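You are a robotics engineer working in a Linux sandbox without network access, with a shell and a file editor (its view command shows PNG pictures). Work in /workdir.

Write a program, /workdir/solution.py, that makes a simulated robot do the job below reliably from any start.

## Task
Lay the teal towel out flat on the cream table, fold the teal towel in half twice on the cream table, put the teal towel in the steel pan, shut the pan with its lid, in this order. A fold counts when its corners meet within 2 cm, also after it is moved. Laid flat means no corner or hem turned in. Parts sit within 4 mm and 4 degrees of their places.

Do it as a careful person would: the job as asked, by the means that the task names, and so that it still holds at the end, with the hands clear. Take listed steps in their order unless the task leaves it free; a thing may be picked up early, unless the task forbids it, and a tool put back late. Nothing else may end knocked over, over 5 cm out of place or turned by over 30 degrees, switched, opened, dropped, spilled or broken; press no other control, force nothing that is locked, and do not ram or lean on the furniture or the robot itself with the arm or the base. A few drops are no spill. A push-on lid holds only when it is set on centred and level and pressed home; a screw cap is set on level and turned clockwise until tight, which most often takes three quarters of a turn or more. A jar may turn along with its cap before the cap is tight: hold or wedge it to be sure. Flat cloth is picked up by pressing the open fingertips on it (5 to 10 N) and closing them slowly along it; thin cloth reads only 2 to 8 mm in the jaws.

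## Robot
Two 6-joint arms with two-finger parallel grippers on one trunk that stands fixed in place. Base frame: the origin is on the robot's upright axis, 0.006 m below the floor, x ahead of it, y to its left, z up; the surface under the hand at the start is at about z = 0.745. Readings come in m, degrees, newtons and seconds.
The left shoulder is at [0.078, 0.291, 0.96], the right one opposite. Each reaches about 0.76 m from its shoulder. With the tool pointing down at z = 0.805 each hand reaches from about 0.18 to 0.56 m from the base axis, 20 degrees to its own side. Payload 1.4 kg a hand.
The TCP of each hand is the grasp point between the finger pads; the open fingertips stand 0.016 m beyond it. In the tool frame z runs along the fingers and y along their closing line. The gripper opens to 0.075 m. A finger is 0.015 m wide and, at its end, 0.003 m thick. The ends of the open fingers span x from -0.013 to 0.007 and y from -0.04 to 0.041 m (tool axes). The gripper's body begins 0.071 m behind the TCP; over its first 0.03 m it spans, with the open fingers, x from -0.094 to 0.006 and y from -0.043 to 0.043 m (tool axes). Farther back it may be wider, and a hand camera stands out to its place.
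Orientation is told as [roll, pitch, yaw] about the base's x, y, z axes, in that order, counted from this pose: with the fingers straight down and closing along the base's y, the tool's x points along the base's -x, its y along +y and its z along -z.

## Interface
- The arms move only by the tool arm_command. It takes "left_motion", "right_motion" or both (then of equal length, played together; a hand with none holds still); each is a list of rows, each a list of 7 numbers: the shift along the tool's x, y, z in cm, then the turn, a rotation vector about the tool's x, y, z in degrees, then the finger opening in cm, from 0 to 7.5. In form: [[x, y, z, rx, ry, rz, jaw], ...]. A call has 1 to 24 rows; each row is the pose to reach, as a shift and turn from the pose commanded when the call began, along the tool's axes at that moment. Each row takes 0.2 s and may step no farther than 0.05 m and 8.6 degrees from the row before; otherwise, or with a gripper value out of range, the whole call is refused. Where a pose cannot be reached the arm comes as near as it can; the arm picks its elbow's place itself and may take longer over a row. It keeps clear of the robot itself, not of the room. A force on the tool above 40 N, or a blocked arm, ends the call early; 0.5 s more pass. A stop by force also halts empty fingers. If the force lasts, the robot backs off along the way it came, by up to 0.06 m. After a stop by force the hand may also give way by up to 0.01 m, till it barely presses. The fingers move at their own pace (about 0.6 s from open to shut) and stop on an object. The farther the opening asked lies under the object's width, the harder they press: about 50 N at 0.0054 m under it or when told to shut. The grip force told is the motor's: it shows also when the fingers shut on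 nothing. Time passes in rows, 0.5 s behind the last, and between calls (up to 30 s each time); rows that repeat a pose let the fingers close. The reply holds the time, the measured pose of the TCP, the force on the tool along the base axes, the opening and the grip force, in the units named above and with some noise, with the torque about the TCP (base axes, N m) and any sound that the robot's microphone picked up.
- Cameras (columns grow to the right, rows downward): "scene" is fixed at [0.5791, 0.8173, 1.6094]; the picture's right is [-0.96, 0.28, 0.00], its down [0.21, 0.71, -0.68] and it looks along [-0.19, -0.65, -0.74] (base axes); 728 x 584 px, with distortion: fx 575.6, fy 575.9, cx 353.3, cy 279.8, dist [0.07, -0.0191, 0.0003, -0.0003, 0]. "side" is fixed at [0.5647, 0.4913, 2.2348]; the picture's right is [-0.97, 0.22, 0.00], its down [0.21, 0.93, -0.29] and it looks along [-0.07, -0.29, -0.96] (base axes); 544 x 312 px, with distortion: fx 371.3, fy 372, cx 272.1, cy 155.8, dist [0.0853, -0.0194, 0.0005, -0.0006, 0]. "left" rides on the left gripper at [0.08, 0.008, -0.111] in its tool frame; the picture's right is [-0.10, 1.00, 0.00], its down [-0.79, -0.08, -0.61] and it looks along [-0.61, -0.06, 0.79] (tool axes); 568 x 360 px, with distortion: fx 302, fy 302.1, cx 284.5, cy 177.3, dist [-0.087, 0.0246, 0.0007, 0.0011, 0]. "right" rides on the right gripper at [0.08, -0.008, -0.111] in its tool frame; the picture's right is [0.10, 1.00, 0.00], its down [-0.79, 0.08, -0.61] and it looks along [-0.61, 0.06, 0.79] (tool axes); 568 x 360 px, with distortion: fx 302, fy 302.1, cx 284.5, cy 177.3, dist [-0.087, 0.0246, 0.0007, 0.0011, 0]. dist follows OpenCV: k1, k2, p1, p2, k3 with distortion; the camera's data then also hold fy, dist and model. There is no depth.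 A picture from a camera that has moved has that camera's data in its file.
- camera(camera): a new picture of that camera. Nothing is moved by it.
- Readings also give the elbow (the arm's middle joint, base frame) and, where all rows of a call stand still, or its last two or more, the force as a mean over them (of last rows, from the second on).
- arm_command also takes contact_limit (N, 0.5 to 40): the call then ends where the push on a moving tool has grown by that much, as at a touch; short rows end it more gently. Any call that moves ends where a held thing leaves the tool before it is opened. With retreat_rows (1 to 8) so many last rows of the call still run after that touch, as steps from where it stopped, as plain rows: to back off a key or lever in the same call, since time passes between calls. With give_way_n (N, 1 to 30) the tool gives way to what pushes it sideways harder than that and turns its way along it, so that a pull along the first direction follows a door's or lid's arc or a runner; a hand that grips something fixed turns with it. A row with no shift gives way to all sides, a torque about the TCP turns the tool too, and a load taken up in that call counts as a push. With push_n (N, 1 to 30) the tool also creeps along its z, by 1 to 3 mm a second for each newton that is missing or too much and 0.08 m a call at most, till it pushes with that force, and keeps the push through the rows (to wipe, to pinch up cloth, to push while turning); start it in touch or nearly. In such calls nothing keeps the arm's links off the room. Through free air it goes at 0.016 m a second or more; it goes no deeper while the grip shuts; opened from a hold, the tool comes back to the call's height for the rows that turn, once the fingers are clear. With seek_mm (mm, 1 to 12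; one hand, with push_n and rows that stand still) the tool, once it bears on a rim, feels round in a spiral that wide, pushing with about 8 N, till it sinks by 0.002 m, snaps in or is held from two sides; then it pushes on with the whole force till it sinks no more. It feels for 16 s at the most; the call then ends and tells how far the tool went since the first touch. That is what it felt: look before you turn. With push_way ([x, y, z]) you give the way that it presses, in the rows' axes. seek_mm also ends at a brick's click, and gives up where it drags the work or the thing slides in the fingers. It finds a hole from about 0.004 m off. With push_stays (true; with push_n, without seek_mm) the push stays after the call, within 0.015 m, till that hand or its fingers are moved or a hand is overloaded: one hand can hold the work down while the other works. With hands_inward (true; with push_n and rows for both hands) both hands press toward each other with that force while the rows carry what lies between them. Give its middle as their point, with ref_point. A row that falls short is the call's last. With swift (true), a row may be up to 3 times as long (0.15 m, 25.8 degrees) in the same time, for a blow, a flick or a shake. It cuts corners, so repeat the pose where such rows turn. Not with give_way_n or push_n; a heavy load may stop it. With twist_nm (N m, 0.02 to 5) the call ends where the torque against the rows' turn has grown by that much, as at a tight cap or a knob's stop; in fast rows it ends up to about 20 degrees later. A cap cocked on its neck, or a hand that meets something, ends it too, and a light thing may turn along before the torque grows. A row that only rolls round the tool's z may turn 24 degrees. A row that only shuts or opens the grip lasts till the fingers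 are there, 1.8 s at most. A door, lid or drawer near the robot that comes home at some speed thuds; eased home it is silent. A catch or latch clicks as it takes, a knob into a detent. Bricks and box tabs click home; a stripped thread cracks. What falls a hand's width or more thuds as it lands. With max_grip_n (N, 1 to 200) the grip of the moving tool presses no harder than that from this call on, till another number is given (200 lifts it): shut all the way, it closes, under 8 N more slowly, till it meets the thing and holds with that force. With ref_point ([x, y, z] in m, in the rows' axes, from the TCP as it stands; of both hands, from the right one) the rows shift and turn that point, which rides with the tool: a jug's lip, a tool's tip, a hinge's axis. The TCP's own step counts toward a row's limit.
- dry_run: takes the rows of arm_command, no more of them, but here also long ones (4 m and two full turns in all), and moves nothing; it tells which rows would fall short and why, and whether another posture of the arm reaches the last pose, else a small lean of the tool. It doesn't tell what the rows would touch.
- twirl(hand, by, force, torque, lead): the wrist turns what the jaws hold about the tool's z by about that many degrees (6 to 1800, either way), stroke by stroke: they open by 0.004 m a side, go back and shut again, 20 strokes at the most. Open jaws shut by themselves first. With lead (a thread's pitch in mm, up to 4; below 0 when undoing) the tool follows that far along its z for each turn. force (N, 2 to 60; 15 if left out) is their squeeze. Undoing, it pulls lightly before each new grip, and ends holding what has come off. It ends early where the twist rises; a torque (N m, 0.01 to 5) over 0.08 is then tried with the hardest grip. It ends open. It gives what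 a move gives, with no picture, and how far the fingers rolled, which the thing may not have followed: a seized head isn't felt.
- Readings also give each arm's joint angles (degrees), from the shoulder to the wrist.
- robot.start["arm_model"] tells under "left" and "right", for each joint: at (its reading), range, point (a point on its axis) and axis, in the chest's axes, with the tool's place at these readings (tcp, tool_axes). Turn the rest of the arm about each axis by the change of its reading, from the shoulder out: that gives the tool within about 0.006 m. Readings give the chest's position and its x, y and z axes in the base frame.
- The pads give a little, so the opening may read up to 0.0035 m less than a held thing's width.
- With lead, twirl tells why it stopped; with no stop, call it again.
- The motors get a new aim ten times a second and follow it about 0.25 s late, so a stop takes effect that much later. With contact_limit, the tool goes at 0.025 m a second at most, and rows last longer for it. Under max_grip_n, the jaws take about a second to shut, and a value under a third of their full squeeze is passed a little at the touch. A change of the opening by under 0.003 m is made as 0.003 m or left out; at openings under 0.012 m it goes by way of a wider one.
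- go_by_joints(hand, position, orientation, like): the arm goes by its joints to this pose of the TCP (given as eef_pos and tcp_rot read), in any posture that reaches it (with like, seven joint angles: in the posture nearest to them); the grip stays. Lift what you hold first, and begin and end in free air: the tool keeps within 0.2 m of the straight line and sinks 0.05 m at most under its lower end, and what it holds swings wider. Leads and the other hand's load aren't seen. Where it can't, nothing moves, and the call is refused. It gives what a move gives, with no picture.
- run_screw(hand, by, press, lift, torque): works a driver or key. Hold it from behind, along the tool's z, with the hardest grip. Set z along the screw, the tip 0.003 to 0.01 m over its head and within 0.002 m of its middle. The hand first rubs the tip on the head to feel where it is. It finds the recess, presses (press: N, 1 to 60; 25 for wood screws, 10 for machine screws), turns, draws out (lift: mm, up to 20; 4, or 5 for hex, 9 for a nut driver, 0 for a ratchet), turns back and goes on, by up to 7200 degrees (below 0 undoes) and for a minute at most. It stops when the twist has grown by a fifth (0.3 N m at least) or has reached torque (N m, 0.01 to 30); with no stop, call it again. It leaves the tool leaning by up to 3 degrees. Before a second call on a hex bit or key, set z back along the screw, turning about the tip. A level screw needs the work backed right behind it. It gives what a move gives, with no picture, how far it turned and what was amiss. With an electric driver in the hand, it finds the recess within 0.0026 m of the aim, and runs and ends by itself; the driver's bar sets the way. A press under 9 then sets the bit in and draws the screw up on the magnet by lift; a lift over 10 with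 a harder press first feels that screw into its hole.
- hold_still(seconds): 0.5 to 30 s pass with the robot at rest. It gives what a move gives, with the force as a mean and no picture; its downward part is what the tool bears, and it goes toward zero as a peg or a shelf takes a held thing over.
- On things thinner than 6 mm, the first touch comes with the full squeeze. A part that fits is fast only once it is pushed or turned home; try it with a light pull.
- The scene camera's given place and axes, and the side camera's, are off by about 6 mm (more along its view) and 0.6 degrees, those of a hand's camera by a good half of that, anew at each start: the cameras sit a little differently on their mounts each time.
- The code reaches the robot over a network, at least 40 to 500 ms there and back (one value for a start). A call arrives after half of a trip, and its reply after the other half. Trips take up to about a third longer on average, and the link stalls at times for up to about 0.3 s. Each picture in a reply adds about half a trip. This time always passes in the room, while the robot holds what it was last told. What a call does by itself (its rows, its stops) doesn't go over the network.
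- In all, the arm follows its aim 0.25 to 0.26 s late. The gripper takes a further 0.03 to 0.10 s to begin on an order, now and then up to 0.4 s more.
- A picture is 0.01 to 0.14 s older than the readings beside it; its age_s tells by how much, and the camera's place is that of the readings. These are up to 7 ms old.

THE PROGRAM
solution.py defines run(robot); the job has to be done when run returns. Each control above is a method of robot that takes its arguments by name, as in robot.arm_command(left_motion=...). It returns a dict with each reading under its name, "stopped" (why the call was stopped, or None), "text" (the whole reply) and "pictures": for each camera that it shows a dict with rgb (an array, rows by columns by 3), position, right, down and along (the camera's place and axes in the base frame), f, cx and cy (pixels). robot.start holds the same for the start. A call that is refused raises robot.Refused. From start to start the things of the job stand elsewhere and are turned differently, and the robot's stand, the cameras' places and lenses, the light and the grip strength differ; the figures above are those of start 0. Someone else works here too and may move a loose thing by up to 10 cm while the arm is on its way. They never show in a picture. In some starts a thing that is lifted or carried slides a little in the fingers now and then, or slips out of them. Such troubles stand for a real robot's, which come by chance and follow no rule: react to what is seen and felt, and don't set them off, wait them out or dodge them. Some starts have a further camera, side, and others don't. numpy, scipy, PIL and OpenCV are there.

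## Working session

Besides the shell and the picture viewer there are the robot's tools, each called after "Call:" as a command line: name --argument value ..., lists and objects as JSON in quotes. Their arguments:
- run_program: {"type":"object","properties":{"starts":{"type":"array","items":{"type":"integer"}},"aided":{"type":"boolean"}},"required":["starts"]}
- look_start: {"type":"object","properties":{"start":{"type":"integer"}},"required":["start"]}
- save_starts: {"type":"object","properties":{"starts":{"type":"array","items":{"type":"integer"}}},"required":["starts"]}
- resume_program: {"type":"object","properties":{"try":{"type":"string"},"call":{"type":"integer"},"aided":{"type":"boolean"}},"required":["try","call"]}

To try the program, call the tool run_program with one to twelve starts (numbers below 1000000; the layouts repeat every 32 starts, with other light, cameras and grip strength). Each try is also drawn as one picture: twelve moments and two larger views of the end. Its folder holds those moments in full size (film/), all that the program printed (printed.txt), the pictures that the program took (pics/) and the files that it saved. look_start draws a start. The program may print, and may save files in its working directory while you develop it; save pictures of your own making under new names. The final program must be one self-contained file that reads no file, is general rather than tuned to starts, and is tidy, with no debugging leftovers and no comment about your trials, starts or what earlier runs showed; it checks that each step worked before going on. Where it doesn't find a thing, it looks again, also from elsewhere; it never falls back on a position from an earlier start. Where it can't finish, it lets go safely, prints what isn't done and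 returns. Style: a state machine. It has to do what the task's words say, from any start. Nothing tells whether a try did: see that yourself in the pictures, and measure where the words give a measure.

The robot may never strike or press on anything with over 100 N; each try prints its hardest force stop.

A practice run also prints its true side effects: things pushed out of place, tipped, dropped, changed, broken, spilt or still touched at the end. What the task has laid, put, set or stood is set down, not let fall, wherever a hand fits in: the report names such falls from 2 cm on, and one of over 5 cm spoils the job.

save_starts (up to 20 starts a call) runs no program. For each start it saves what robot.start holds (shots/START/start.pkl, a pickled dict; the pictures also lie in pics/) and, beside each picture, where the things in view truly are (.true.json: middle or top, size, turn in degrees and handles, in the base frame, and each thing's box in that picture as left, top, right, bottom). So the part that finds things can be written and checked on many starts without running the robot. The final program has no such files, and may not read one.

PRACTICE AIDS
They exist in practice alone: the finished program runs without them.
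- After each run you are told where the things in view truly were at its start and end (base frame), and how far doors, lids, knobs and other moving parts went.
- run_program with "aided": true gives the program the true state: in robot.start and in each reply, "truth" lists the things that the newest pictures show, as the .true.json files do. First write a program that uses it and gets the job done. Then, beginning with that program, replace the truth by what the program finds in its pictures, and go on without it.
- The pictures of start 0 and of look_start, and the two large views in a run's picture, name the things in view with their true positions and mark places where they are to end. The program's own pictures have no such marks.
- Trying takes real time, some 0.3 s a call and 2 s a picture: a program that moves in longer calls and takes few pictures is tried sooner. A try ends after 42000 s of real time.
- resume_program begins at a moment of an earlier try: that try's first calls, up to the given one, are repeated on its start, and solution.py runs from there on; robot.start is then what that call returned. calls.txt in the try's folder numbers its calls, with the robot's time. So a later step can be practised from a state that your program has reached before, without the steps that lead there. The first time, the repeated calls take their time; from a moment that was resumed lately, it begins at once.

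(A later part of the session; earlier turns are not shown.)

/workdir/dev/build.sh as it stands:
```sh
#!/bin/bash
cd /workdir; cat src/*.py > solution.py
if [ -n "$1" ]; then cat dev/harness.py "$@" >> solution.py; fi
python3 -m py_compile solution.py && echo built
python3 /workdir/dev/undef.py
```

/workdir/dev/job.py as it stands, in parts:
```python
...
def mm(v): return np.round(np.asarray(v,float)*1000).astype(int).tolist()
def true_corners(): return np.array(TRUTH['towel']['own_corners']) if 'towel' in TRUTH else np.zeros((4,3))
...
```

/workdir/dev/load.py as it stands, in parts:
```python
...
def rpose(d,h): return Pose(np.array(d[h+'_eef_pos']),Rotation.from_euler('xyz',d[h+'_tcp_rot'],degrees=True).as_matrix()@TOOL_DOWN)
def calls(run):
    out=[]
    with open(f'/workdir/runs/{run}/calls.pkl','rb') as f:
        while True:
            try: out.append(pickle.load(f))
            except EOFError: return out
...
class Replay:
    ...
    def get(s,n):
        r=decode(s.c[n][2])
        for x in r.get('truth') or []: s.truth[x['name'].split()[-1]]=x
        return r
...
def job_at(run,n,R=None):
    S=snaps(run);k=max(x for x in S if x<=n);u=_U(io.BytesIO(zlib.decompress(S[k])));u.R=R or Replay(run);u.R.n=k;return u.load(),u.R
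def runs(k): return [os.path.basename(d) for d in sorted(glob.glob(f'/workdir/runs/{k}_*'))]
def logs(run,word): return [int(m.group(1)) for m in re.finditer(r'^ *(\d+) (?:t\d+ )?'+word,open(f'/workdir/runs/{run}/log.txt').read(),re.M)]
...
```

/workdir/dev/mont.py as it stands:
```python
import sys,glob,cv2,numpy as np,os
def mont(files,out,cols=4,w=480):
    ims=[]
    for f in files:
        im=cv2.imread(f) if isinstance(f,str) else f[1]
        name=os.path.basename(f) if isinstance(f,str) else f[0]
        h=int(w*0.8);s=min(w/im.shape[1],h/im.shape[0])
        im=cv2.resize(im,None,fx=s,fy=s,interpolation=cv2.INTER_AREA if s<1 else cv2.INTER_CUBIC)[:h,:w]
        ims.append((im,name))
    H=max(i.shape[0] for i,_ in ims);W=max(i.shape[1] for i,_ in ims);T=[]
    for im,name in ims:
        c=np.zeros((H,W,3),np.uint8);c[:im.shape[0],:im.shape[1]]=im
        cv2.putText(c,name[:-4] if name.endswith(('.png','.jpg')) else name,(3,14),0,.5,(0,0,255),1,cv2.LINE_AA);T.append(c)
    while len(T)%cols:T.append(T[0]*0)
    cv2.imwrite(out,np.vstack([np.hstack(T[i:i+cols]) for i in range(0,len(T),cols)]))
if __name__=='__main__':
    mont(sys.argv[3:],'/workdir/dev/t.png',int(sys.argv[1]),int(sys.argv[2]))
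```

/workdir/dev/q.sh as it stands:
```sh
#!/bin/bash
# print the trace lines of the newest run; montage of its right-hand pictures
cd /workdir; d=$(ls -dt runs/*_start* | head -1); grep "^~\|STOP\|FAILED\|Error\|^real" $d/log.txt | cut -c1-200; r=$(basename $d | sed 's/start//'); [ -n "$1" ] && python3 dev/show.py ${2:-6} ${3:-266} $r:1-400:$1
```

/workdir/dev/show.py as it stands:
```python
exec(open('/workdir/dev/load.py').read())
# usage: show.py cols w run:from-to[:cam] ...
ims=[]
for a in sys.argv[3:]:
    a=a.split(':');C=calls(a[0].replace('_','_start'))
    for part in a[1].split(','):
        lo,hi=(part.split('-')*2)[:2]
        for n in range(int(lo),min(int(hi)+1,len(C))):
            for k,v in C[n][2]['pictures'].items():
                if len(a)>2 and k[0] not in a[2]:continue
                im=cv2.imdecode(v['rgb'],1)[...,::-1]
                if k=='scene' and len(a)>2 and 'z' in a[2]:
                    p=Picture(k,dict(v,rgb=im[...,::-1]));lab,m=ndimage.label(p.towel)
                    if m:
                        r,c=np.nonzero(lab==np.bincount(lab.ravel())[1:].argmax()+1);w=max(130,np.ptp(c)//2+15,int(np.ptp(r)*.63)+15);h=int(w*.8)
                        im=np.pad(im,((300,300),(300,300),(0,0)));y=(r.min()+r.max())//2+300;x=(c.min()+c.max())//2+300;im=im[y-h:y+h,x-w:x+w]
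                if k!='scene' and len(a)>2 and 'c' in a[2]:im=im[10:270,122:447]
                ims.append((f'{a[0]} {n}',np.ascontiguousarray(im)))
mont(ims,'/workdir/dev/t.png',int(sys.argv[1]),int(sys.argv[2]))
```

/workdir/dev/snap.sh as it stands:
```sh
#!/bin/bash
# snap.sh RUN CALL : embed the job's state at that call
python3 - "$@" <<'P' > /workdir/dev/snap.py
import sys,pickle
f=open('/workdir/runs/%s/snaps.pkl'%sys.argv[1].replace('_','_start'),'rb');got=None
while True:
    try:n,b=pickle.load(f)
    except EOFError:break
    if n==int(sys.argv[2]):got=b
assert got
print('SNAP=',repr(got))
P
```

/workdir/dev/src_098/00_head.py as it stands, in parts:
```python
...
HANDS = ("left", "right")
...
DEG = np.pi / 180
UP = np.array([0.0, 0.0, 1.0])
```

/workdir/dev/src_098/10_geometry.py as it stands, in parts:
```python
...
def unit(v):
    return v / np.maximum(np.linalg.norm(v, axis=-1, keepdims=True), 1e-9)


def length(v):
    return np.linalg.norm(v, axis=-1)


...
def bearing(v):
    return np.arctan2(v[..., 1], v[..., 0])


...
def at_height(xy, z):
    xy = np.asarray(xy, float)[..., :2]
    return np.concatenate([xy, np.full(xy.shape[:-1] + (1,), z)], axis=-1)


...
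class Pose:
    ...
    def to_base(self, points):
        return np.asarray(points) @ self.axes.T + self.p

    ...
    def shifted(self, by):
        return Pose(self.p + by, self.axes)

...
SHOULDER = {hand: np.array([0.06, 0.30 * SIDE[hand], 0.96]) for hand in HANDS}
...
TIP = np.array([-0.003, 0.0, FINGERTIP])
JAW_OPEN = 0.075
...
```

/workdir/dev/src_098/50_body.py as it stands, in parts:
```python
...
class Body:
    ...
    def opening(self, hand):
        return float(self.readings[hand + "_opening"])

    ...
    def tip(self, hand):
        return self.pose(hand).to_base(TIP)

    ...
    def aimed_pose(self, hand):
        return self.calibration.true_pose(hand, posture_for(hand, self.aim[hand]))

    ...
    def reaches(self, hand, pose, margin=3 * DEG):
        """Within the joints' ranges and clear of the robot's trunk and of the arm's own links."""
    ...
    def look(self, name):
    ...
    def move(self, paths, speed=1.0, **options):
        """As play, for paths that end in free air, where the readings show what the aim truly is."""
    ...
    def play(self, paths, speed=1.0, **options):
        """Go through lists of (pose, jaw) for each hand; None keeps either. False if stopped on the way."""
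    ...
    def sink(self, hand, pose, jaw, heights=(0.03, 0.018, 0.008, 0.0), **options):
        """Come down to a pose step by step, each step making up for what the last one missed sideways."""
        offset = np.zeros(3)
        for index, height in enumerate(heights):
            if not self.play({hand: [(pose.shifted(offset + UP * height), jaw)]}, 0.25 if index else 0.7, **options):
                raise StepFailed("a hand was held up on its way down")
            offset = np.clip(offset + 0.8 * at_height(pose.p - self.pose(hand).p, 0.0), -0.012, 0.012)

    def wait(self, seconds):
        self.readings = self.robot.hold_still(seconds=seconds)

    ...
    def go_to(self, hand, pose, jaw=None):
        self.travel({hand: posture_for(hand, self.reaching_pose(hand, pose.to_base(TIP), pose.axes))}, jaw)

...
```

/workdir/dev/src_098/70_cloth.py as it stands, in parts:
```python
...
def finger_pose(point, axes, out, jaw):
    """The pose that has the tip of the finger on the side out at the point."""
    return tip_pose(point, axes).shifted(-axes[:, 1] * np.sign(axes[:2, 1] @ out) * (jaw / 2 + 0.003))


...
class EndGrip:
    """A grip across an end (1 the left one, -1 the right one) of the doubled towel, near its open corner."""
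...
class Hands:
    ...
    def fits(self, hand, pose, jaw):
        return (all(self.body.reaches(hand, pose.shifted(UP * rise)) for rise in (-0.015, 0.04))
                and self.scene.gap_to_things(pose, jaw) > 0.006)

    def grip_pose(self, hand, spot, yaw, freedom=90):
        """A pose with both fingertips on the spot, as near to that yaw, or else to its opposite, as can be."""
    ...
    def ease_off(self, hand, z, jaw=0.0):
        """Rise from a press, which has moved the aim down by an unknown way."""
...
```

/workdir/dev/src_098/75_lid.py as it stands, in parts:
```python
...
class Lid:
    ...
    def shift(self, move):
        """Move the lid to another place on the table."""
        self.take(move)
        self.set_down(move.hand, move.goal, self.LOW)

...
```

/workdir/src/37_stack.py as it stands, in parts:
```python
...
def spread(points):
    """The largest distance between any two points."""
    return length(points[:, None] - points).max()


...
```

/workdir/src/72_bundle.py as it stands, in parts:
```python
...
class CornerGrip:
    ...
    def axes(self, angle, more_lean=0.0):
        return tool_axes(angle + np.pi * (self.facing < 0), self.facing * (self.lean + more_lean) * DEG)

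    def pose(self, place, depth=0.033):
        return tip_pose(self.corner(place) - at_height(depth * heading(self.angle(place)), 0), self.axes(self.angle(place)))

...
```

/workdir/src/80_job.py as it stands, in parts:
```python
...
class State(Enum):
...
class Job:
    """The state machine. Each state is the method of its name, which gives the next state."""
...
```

```bash
cd /workdir && cat > dev/z_lib.py <<'E'
MAX_T=9000;STOP_AT=('recover','fetch_lid','grab','stow','unfold')
def nudge(job,hand,spot,shift,force=3,h=.006,jaw=.01,tr=lambda t:None):
    body,H=job.body,job.hands;grip=H.grip_pose(hand,spot,bearing(spot-SHOULDER[hand][:2]))
    body.go_to(hand,grip.shifted(UP*(h+.04)),jaw);body.sink(hand,grip,jaw,(h+.02,h+.008,h))
    push=dict(push_n=force,push_way=(-grip.axes[2]).tolist()) if force else {}
    if force: body.play({hand:[(None,jaw)]*3},**push)
    start=body.tip(hand);z0=start[2]-job.scene.table_z
    for _ in range(2):
        miss=at_height(shift-(body.tip(hand)-start)[:2],0);a=body.aimed_pose(hand)
        body.play({hand:[(a.shifted(miss*s),jaw) for s in (.25,.5,.75,1)]},**push)
    went=body.tip(hand)-start
    H.ease_off(hand,grip.p[2]+h+.04,jaw)
    return f"f{force} z{z0*1000:.0f} went {mm(went)}"
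def pairs(job,out,side,k):
    c=true_corners()[k];return np.c_[c[:,:2]@side,c[:,:2]@out,c[:,2]-job.scene.table_z]
def trial(job,hand,out,side,n,inset,shift,**kw):
    job.body.look('scene');c=true_corners();k=np.argsort(-c[:,:2]@out)[:n];k=k[np.argsort(c[k,2])];a=pairs(job,out,side,k)
    t=nudge(job,hand,c[k[-1],:2]-inset[0]*side-inset[1]*out,shift[0]*side+shift[1]*out,**kw);job.body.look(hand);b=pairs(job,out,side,k)
    f=lambda m:' '.join(','.join(map(str,v)) for v in mm(m))
    print(f"~{ROBOT.n} in{mm(inset)} sh{mm(shift)} {t} | moved {f((b-a)[:,:2])} | now {f(b-np.r_[b[0,:2],0])} G{spread(b[:,:2])*1000:.0f}")
E
cat > dev/z1.py <<'E'
_fa=Job.fold_again
def _f(self):
    s=self.shape;out,side=-s.along,s.across
    if not hasattr(self,'did'):
        self.did=1
        trial(self,'right',out,side,2,(.03,.04),(.01,0))
        trial(self,'right',out,side,2,(.07,.04),(-.01,0))
        trial(self,'right',out,side,2,(.03,.04),(-.01,0))
        trial(self,'right',out,side,2,(.03,.04),(.01,0),force=0,h=.005)
        trial(self,'left',-out,side,2,(.03,.04),(.012,0),force=0,h=.003)
        trial(self,'left',-out,side,2,(.07,.06),(-.012,0),force=0,h=.003)
        trial(self,'left',-out,side,2,(.03,.06),(.012,0),force=6)
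        return State.INSPECT
    return _fa(self)
Job.fold_again=_f
def _c(self):
    s=self.shape;out,side=self.end*s.along,s.across
    trial(self,'right',out,side,4,(.03,.03),(0,.012))
    trial(self,'right',out,side,4,(.03,.03),(.01,0))
    trial(self,'right',out,side,4,(.03,.03),(-.01,0),force=0,h=.012)
    trial(self,'right',out,side,4,(.03,.03),(0,.012),force=0,h=.012)
    trial(self,'right',out,side,4,(.03,.08),(0,-.012),force=0,h=.012)
    return State.STOW
Job.check_fold=_c
E
dev/snap.sh 099_34 285; dev/build.sh dev/snap.py dev/job.py dev/z_lib.py dev/z1.py
```

```text
built
undefined set() set() unused set()
```

Call:
resume_program --try "099_start34" --call 285 --aided true

```text
start 34: the program ran to its end; ended at 679 s after 155 calls; force stops 0; side effects: none; picture: runs/100_start34/film.png
truly, at the start (base frame, m): teal towel middle [0.397, 0.07, 0.76], its own corners [[0.495, 0.107, 0.743], [0.384, -0.011, 0.741], [0.442, 0.024, 0.789], [0.316, 0.199, 0.741]], 26% lying open; cream table top [0.478, 0.038, 0.738], turned -87.0 degrees; steel pan top [0.319, -0.289, 0.742], turned -176.0 degrees; steel pan middle [0.319, -0.289, 0.768], turned -176.0 degrees; clear pan lid middle [0.394, 0.478, 0.758], turned 11.0 degrees
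truly, at the end (base frame, m): teal towel middle [0.404, 0.264, 0.75], its own corners [[0.474, 0.151, 0.752], [0.478, 0.165, 0.744], [0.473, 0.161, 0.741], [0.482, 0.166, 0.759]], 27% lying open; cream table top [0.478, 0.038, 0.738], turned -87.0 degrees; steel pan top [0.319, -0.289, 0.742], turned -176.0 degrees; steel pan middle [0.319, -0.289, 0.768], turned -176.0 degrees; clear pan lid middle [0.344, 0.524, 0.758], turned 94.0 degrees
```

```bash
cd /workdir; dev/q.sh
```

```text
~11 in[30, 40] sh[10, 0] f3 z7 went [7, 1, -2] | moved 8,-1 8,-1 | now 0,0,1 3,-3,8 G4
~21 in[70, 40] sh[-10, 0] f3 z7 went [-2, 1, -2] | moved -5,1 -5,2 | now 0,0,1 3,-2,8 G4
~31 in[30, 40] sh[-10, 0] f3 z6 went [-2, 2, -2] | moved -1,1 -1,0 | now 0,0,1 3,-3,8 G4
~40 in[30, 40] sh[10, 0] f0 z7 went [10, 1, 0] | moved 10,-3 10,-3 | now 0,0,1 3,-3,8 G4
~49 in[30, 40] sh[12, 0] f0 z6 went [11, 0, 1] | moved 11,-1 12,-1 | now 0,0,1 -10,2,7 G10
~58 in[70, 60] sh[-12, 0] f0 z10 went [-13, 0, -2] | moved -13,2 -13,3 | now 0,0,1 -10,3,7 G10
~68 in[30, 60] sh[12, 0] f6 z5 went [2, 0, -1] | moved 1,1 1,0 | now 0,0,1 -10,2,7 G10
~124 in[30, 30] sh[0, 12] f3 z20 went [3, -3, -2] | moved 3,-1 3,-2 4,-3 3,-2 | now 0,0,1 4,-4,4 1,10,12 8,-4,19 G16
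~135 in[30, 30] sh[10, 0] f3 z19 went [8, 3, 1] | moved 8,-6 8,-7 9,-7 9,-8 | now 0,0,1 4,-5,4 2,9,12 9,-6,19 G17
~144 in[30, 30] sh[-10, 0] f0 z24 went [-9, 1, 0] | moved -6,2 -6,2 -7,2 -6,3 | now 0,0,1 4,-5,4 1,9,12 9,-5,19 G16
~154 in[30, 30] sh[0, 12] f0 z22 went [1, -11, 1] | moved 1,9 2,10 1,10 1,9 | now 0,0,1 5,-4,4 1,10,12 9,-5,19 G17
   FAILED at 155 grip_pose:1360 < nudge:2673 < trial:2688 < _c:2712
real 367 cpu 6
```

```bash
cd /workdir; grep -n "HAND_BALLS = \|^FINGER\|^PALM\|^TIP" -A3 src/10_geometry.py | head -30; cat > dev/t88.py <<'E'
exec(open('/workdir/dev/load.py').read())
for k in sys.argv[1:]:
 for run in runs(k):
    R=None
    for n in logs(run,'took 2'):
        job,R=job_at(run,n,R);b=job.body;z=job.scene.table_z
        T=lambda i:next((np.array(x['own_corners']) for x in R.c[i][2].get('truth') or [] if 'towel' in x['name']),None)
        hand='left' if R.c[n][2]['left_opening']<.03 else 'right'
        P=[i for i in range(n-8,n) if 'push_n' in R.c[i][1]];o=[]
        for i in P+[n]:
            b.readings=R.c[i][2];p=b.pose(hand);jaw=b.opening(hand);f=[p.to_base(TIP+[0,s*jaw/2,0]) for s in (1,-1)];f.sort(key=lambda q:q[2])
            if i==P[0]: C=T(i);k2=np.argsort(length(C-f[0]))[:2];k2=k2[np.argsort(C[k2,2])];far=np.argmax(length(C-f[0]));out=unit((f[0]-f[1])[:2])
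            F=np.array(b.readings[hand+'_wrist_force'])
            o.append(f"| s{1000*(f[0]-C[k2[0]])[:2]@out:3.0f} z{1000*(f[0][2]-z):2.0f} t{np.arccos(-p.axes[2,2])/DEG:.0f} F{F[:2]@out:.0f},{F[2]:.0f}")
        print(f"{run[9:]:2} {n:4} o{jaw*1000:4.1f}",*o,'moved',*(1000*(T(n)-C)[np.r_[k2,far],:2]@out).round().astype(int))
E
python3 dev/t88.py 099
```

```text
115:FINGERTIP = 0.016
116:TIP = np.array([-0.003, 0.0, FINGERTIP])
117-JAW_OPEN = 0.075
118-TOOL_DOWN = np.diag([-1.0, 1.0, -1.0])
119-# A posture: swing of the arm, shoulder, elbow, wrist pitch, wrist sway, roll.
--
123:HAND_BALLS = np.array([
124-    [-0.006, 0, -0.005, 0.016], [-0.018, 0, -0.035, 0.028], [-0.025, 0, -0.075, 0.036],
125-    [-0.063, 0, -0.080, 0.036], [-0.044, 0.045, -0.078, 0.028], [-0.044, -0.045, -0.078, 0.028],
126-    [-0.044, 0, -0.120, 0.036], [-0.044, 0, -0.166, 0.042], [0.005, 0, -0.125, 0.016],
--
128:FINGER = np.array([[0.009, -0.003, 0.018], [0.009, 0.006, 0.018], [-0.015, -0.003, 0.018], [-0.075, -0.003, -0.06],
129-                   [-0.004, -0.003, -0.072], [-0.004, 0.029, -0.072], [-0.004, 0.033, -0.055], [-0.075, 0.033, -0.06]])
130:PALM = np.array([[-0.094, -0.065, -0.101], [0.002, 0.065, -0.059]])
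131-DECK = np.array([[-0.08, -0.452, 0.80], [0.162, 0.452, 0.88]])
132-MAST = np.array([[-0.03, -0.03, 0.88], [0.03, 0.03, 1.45]])
133-
34  304 o 4.0 | s 13 z-0 t28 F-0,3 | s-29 z 3 t29 F4,8 | s-30 z22 t29 F-1,-1 moved -13 -20 0
34  636 o 4.0 | s 11 z-1 t28 F0,4 | s-30 z 7 t30 F2,9 | s-28 z24 t28 F-2,0 moved -15 -31 0
34  912 o13.5 | s 15 z-1 t28 F-1,5 | s-29 z 1 t30 F1,9 | s-32 z15 t29 F0,-2 moved -12 -21 0
39  589 o 3.6 | s  6 z 1 t30 F1,5 | s-23 z 5 t30 F1,-1 | s-36 z 6 t35 F2,11 | s-36 z23 t31 F-0,0 moved -14 -27 0
39  959 o 3.9 | s 11 z 1 t31 F1,6 | s-22 z 6 t30 F1,0 | s-32 z 3 t34 F3,11 | s-30 z22 t30 F0,-2 moved -25 -30 0
43  555 o 4.2 | s  6 z-0 t28 F2,5 | s-21 z-0 t28 F-1,-0 | s-39 z 2 t32 F1,11 | s-38 z22 t28 F-0,-2 moved -19 -33 0
45  561 o 4.5 | s  8 z-2 t28 F0,4 | s-33 z 2 t29 F2,8 | s-33 z20 t29 F1,-2 moved -8 -17 0
46  235 o11.0 | s 13 z-1 t28 F0,5 | s-25 z-0 t29 F2,9 | s-26 z18 t28 F0,0 moved -11 -30 0
46  472 o 3.8 | s 13 z-1 t28 F0,4 | s-30 z 1 t29 F3,8 | s-32 z18 t29 F1,-1 moved -16 -26 0
47  886 o 4.1 | s  7 z-0 t28 F0,4 | s-43 z 6 t30 F2,9 | s-42 z23 t28 F0,-0 moved -20 -25 0
48  357 o14.5 | s  7 z-2 t27 F0,4 | s-37 z-1 t29 F4,10 | s-36 z17 t29 F2,-1 moved -20 -21 0
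48  534 o 4.1 | s  5 z-2 t28 F-0,5 | s-38 z 3 t29 F2,11 | s-37 z19 t29 F-0,-2 moved -15 -23 0
49  274 o 4.3 | s 14 z 0 t28 F1,5 | s-30 z 6 t30 F2,7 | s-28 z18 t29 F1,-2 moved -9 -42 0
49  491 o 3.9 | s 10 z 0 t27 F0,4 | s-34 z 6 t29 F4,7 | s-32 z22 t28 F-0,-1 moved -26 -37 0
49  895 o 3.9 | s 10 z 0 t27 F-2,4 | s-33 z 5 t29 F4,10 | s-34 z23 t28 F-1,-1 moved -19 -24 0
50  243 o 4.6 | s  7 z-2 t28 F1,5 | s-41 z 3 t30 F1,11 | s-37 z18 t29 F-1,-1 moved -25 -22 0
51  287 o 9.5 | s 18 z 1 t27 F0,5 | s-24 z 2 t29 F2,8 | s-25 z19 t29 F-1,1 moved -11 -20 0
51  397 o 3.5 | s 17 z 1 t27 F-1,5 | s-28 z 5 t29 F2,5 | s-27 z22 t29 F0,-2 moved -10 -26 0
51  731 o 4.2 | s 15 z 1 t27 F1,4 | s-22 z 4 t29 F3,10 | s-25 z20 t29 F1,-1 moved -18 -25 0
53  387 o 4.3 | s  9 z-0 t28 F1,6 | s-37 z 6 t30 F2,7 | s-38 z23 t28 F1,-2 moved -11 -27 0
53  743 o13.9 | s  7 z-1 t28 F0,3 | s-32 z 1 t28 F4,7 | s-33 z22 t29 F-0,-1 moved -21 -24 0
54  722 o 4.3 | s 11 z 7 t28 F0,9 | s-37 z 6 t30 F1,4 | s-37 z27 t29 F1,-2 moved -11 -27 0
```

```bash
cd /workdir && python3 - <<'E'
exec(open('/workdir/dev/load.py').read())
for run in sum((runs('%03d'%k) for k in range(12,36)),[]):
    try: C=calls(run)
    except Exception: continue
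    for n,(name,kw,r) in enumerate(C):
        if name!='arm_command' or 'push_n' not in kw: continue
        h=[h for h in HANDS if h+'_motion' in kw][0];k=n-1
        while 'left_eef_pos' not in C[k][2]:k-=1
        a,b=rpose(C[k][2],h),rpose(r,h);t=np.arccos(-a.axes[2,2])/DEG;m=np.array(kw[h+'_motion'])
        if t>36 and length(m[-1,:3])>1.5 and m[-1,6]>1:
            u=unit(a.axes[:2,2]);F=np.array(r[h+'_wrist_force'])
            print(run[:3],n,h[0],f"t{t:.0f}>{np.arccos(-b.axes[2,2])/DEG:.0f} jaw{m[-1,6]:.1f} push{kw['push_n']} rows{len(m)} cmd{length(m[-1,:3])*10:.0f} went{(b.p-a.p)[:2]@u*1000:.0f} dz{(b.p-a.p)[2]*1000:.0f} F{F[:2]@u:.0f},{F[2]:.0f}",a.p[:2].round(2),u.round(1),(r['stopped'] or '')[:70])
E
```

```text
024 9 r t40>40 jaw5.0 push6 rows8 cmd31 went21 dz-0 F-6,7 [0.36 0.05] [0.1 1. ] 
026 9 r t45>45 jaw5.5 push6 rows8 cmd29 went21 dz0 F-6,6 [0.37 0.05] [0.1 1. ] 
026 11 r t45>45 jaw4.5 push6 rows8 cmd27 went28 dz-2 F-7,6 [0.37 0.07] [0.1 1. ] 
030 10 r t45>45 jaw5.5 push6 rows8 cmd29 went24 dz1 F-5,5 [0.37 0.05] [0.1 1. ] 
030 12 r t45>45 jaw4.5 push6 rows8 cmd27 went25 dz-2 F-1,2 [0.37 0.08] [0.1 1. ] 
032 10 r t45>45 jaw5.5 push6 rows8 cmd29 went22 dz2 F0,-1 [0.37 0.05] [0.1 1. ] stopped in row 8 (right hand): the force on the tool passed its limit 
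032 12 r t45>45 jaw4.5 push6 rows8 cmd27 went13 dz-3 F1,0 [0.37 0.07] [0.1 1. ] stopped in row 8 (right hand): the force on the tool passed its limit 
```

```bash
cd /workdir && cat >> dev/z_lib.py <<'E'
def scoop(job,hand,out,side,tilt,force,deep=.025,rows=10,fc=.048,n=2,close=False,lean=0,jaw=JAW_OPEN,pic=False):
    b,H,z=job.body,job.hands,job.scene.table_z;g=EndGrip(hand,int(np.sign(np.cross(np.r_[side,0],np.r_[out,0])[2])),lean*DEG,0)
    b.look('scene');c=true_corners();k=np.argsort(-c[:,:2]@out)[:n];k=k[np.argsort(c[k,2])];a=pairs(job,out,side,k);edge=c[k,:2].mean(0)-fc*side
    P=lambda s,h=0,j=jaw,t=tilt:finger_pose(at_height(edge+out*s,z+h),g.axes(bearing(out),t),out,j)
    if not H.fits(hand,P(.012),jaw): print('~nofit',hand,tilt,b.reaches(hand,P(.012)));return
    b.go_to(hand,P(.012,.08),jaw);b.sink(hand,P(.012),jaw,(.025,.012,.005,0));push=dict(push_n=force or 2,push_way=(-P(0).axes[2]).tolist())
    b.play({hand:[(None,jaw)]*4},**push);off=b.aimed_pose(hand).p-P(.012).p
    def st():
        p=b.pose(hand);f=min((p.to_base(TIP+[0,s*(b.opening(hand)/2+.003),0]) for s in (1,-1)),key=lambda q:q[2]);F=np.array(b.readings[hand+'_wrist_force']);m=pairs(job,out,side,k)
        return f"| s{(f[:2]-edge)@out*1000:.0f} z{(f[2]-z)*1000:.0f} F{F[:2]@out:.0f},{F[2]:.0f} mv{mm((m-a)[:,1])} z{mm(m[:,2])}"
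    o=st().split(' mv')[0];b.play({hand:[(P(s).shifted(off),jaw) for s in np.linspace(.012,-deep,rows+1)[1:]]},**(push if force else {}));o+=st()
    if pic: b.look(hand)
    if close:
        b.play({hand:[(P(-deep-.004*s,.025*s,jaw*(1-s)).shifted(off),jaw*(1-s)) for s in np.linspace(0,1,9)[1:]]},max_grip_n=40);b.wait(.5);p=b.pose(hand)
        o+=st()+f" o{b.opening(hand)*1000:.1f} d{mm(-(true_corners()[k]-b.tip(hand))@p.axes[:,2])}"
        if pic: b.look(hand)
        b.play({hand:[(P(-deep*.5,.008+.017*s,.04*(1-s)),.04*(1-s)) for s in (1,.6,.3,0)]+[(P(.02,.008,.04),.04)]},.2)
    else: b.play({hand:[(P(-deep,.003),jaw),(P(.015,.003),jaw)]},.2)
    b.move({hand:[(P(.02,.08),jaw)]},.5);b.look(hand)
    print(f"~{ROBOT.n} {hand[0]} t{tilt} f{force}",o.replace(', ',','),'after',mm((pairs(job,out,side,k)-a)[:,1]))
E
cat > dev/z1.py <<'E'
def _f(self):
    s=self.shape;out,side=s.along,s.across
    for t,f in ((40,2),(50,2),(60,2),(60,0),(50,0),(60,5)): scoop(self,'left',out,side,t,f,pic=True)
    for t,f in ((50,2),(60,2)): scoop(self,'left',out,side,t,f,close=True,pic=True)
    return State.STOW
Job.fold_again=_f
E
dev/build.sh dev/snap.py dev/job.py dev/z_lib.py dev/z1.py
```

```text
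built
undefined set() set() unused {'trial'}
```

Call:
resume_program --try "099_start34" --call 285 --aided true

```text
start 34: the program ran to its end; ended at 554 s after 56 calls; force stops 0; side effects: none; picture: runs/101_start34/film.png
truly, at the start (base frame, m): teal towel middle [0.397, 0.07, 0.76], its own corners [[0.495, 0.107, 0.743], [0.384, -0.011, 0.741], [0.442, 0.024, 0.789], [0.316, 0.199, 0.741]], 26% lying open; cream table top [0.478, 0.038, 0.738], turned -87.0 degrees; steel pan top [0.319, -0.289, 0.742], turned -176.0 degrees; steel pan middle [0.319, -0.289, 0.768], turned -176.0 degrees; clear pan lid middle [0.394, 0.478, 0.758], turned 11.0 degrees
truly, at the end (base frame, m): teal towel middle [0.391, 0.144, 0.745], its own corners [[0.447, 0.367, 0.759], [0.459, -0.074, 0.748], [0.456, -0.077, 0.741], [0.441, 0.364, 0.741]], 51% lying open; cream table top [0.478, 0.038, 0.738], turned -87.0 degrees; steel pan top [0.319, -0.289, 0.742], turned -176.0 degrees; steel pan middle [0.319, -0.289, 0.768], turned -176.0 degrees; clear pan lid middle [0.277, 0.543, 0.758], turned 94.0 degrees
```

```bash
cd /workdir; dev/q.sh
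```

```text
~13 l t40 f2 | s13 z-1 F-0,4| s-6 z-1 F6,6 mv[-4,-5] z[1,8] after [-2, -3]
~25 l t50 f2 | s12 z-1 F0,4| s-13 z0 F2,1 mv[-8,-8] z[1,9] after [-7, -5]
~nofit left 60 False
~nofit left 60 False
~39 l t50 f0 | s12 z-0 F0,3| s-16 z-0 F3,4 mv[-8,-9] z[2,15] after [-1, -1]
~nofit left 60 False
~55 l t50 f2 | s11 z-0 F0,4| s-9 z-0 F7,1 mv[-2,-4] z[1,15]| s-27 z11 F0,0 mv[-5,-14] z[1,30] o13.2 d[9,24] after [12, 11]
~nofit left 60 False
real 81 cpu 1
```

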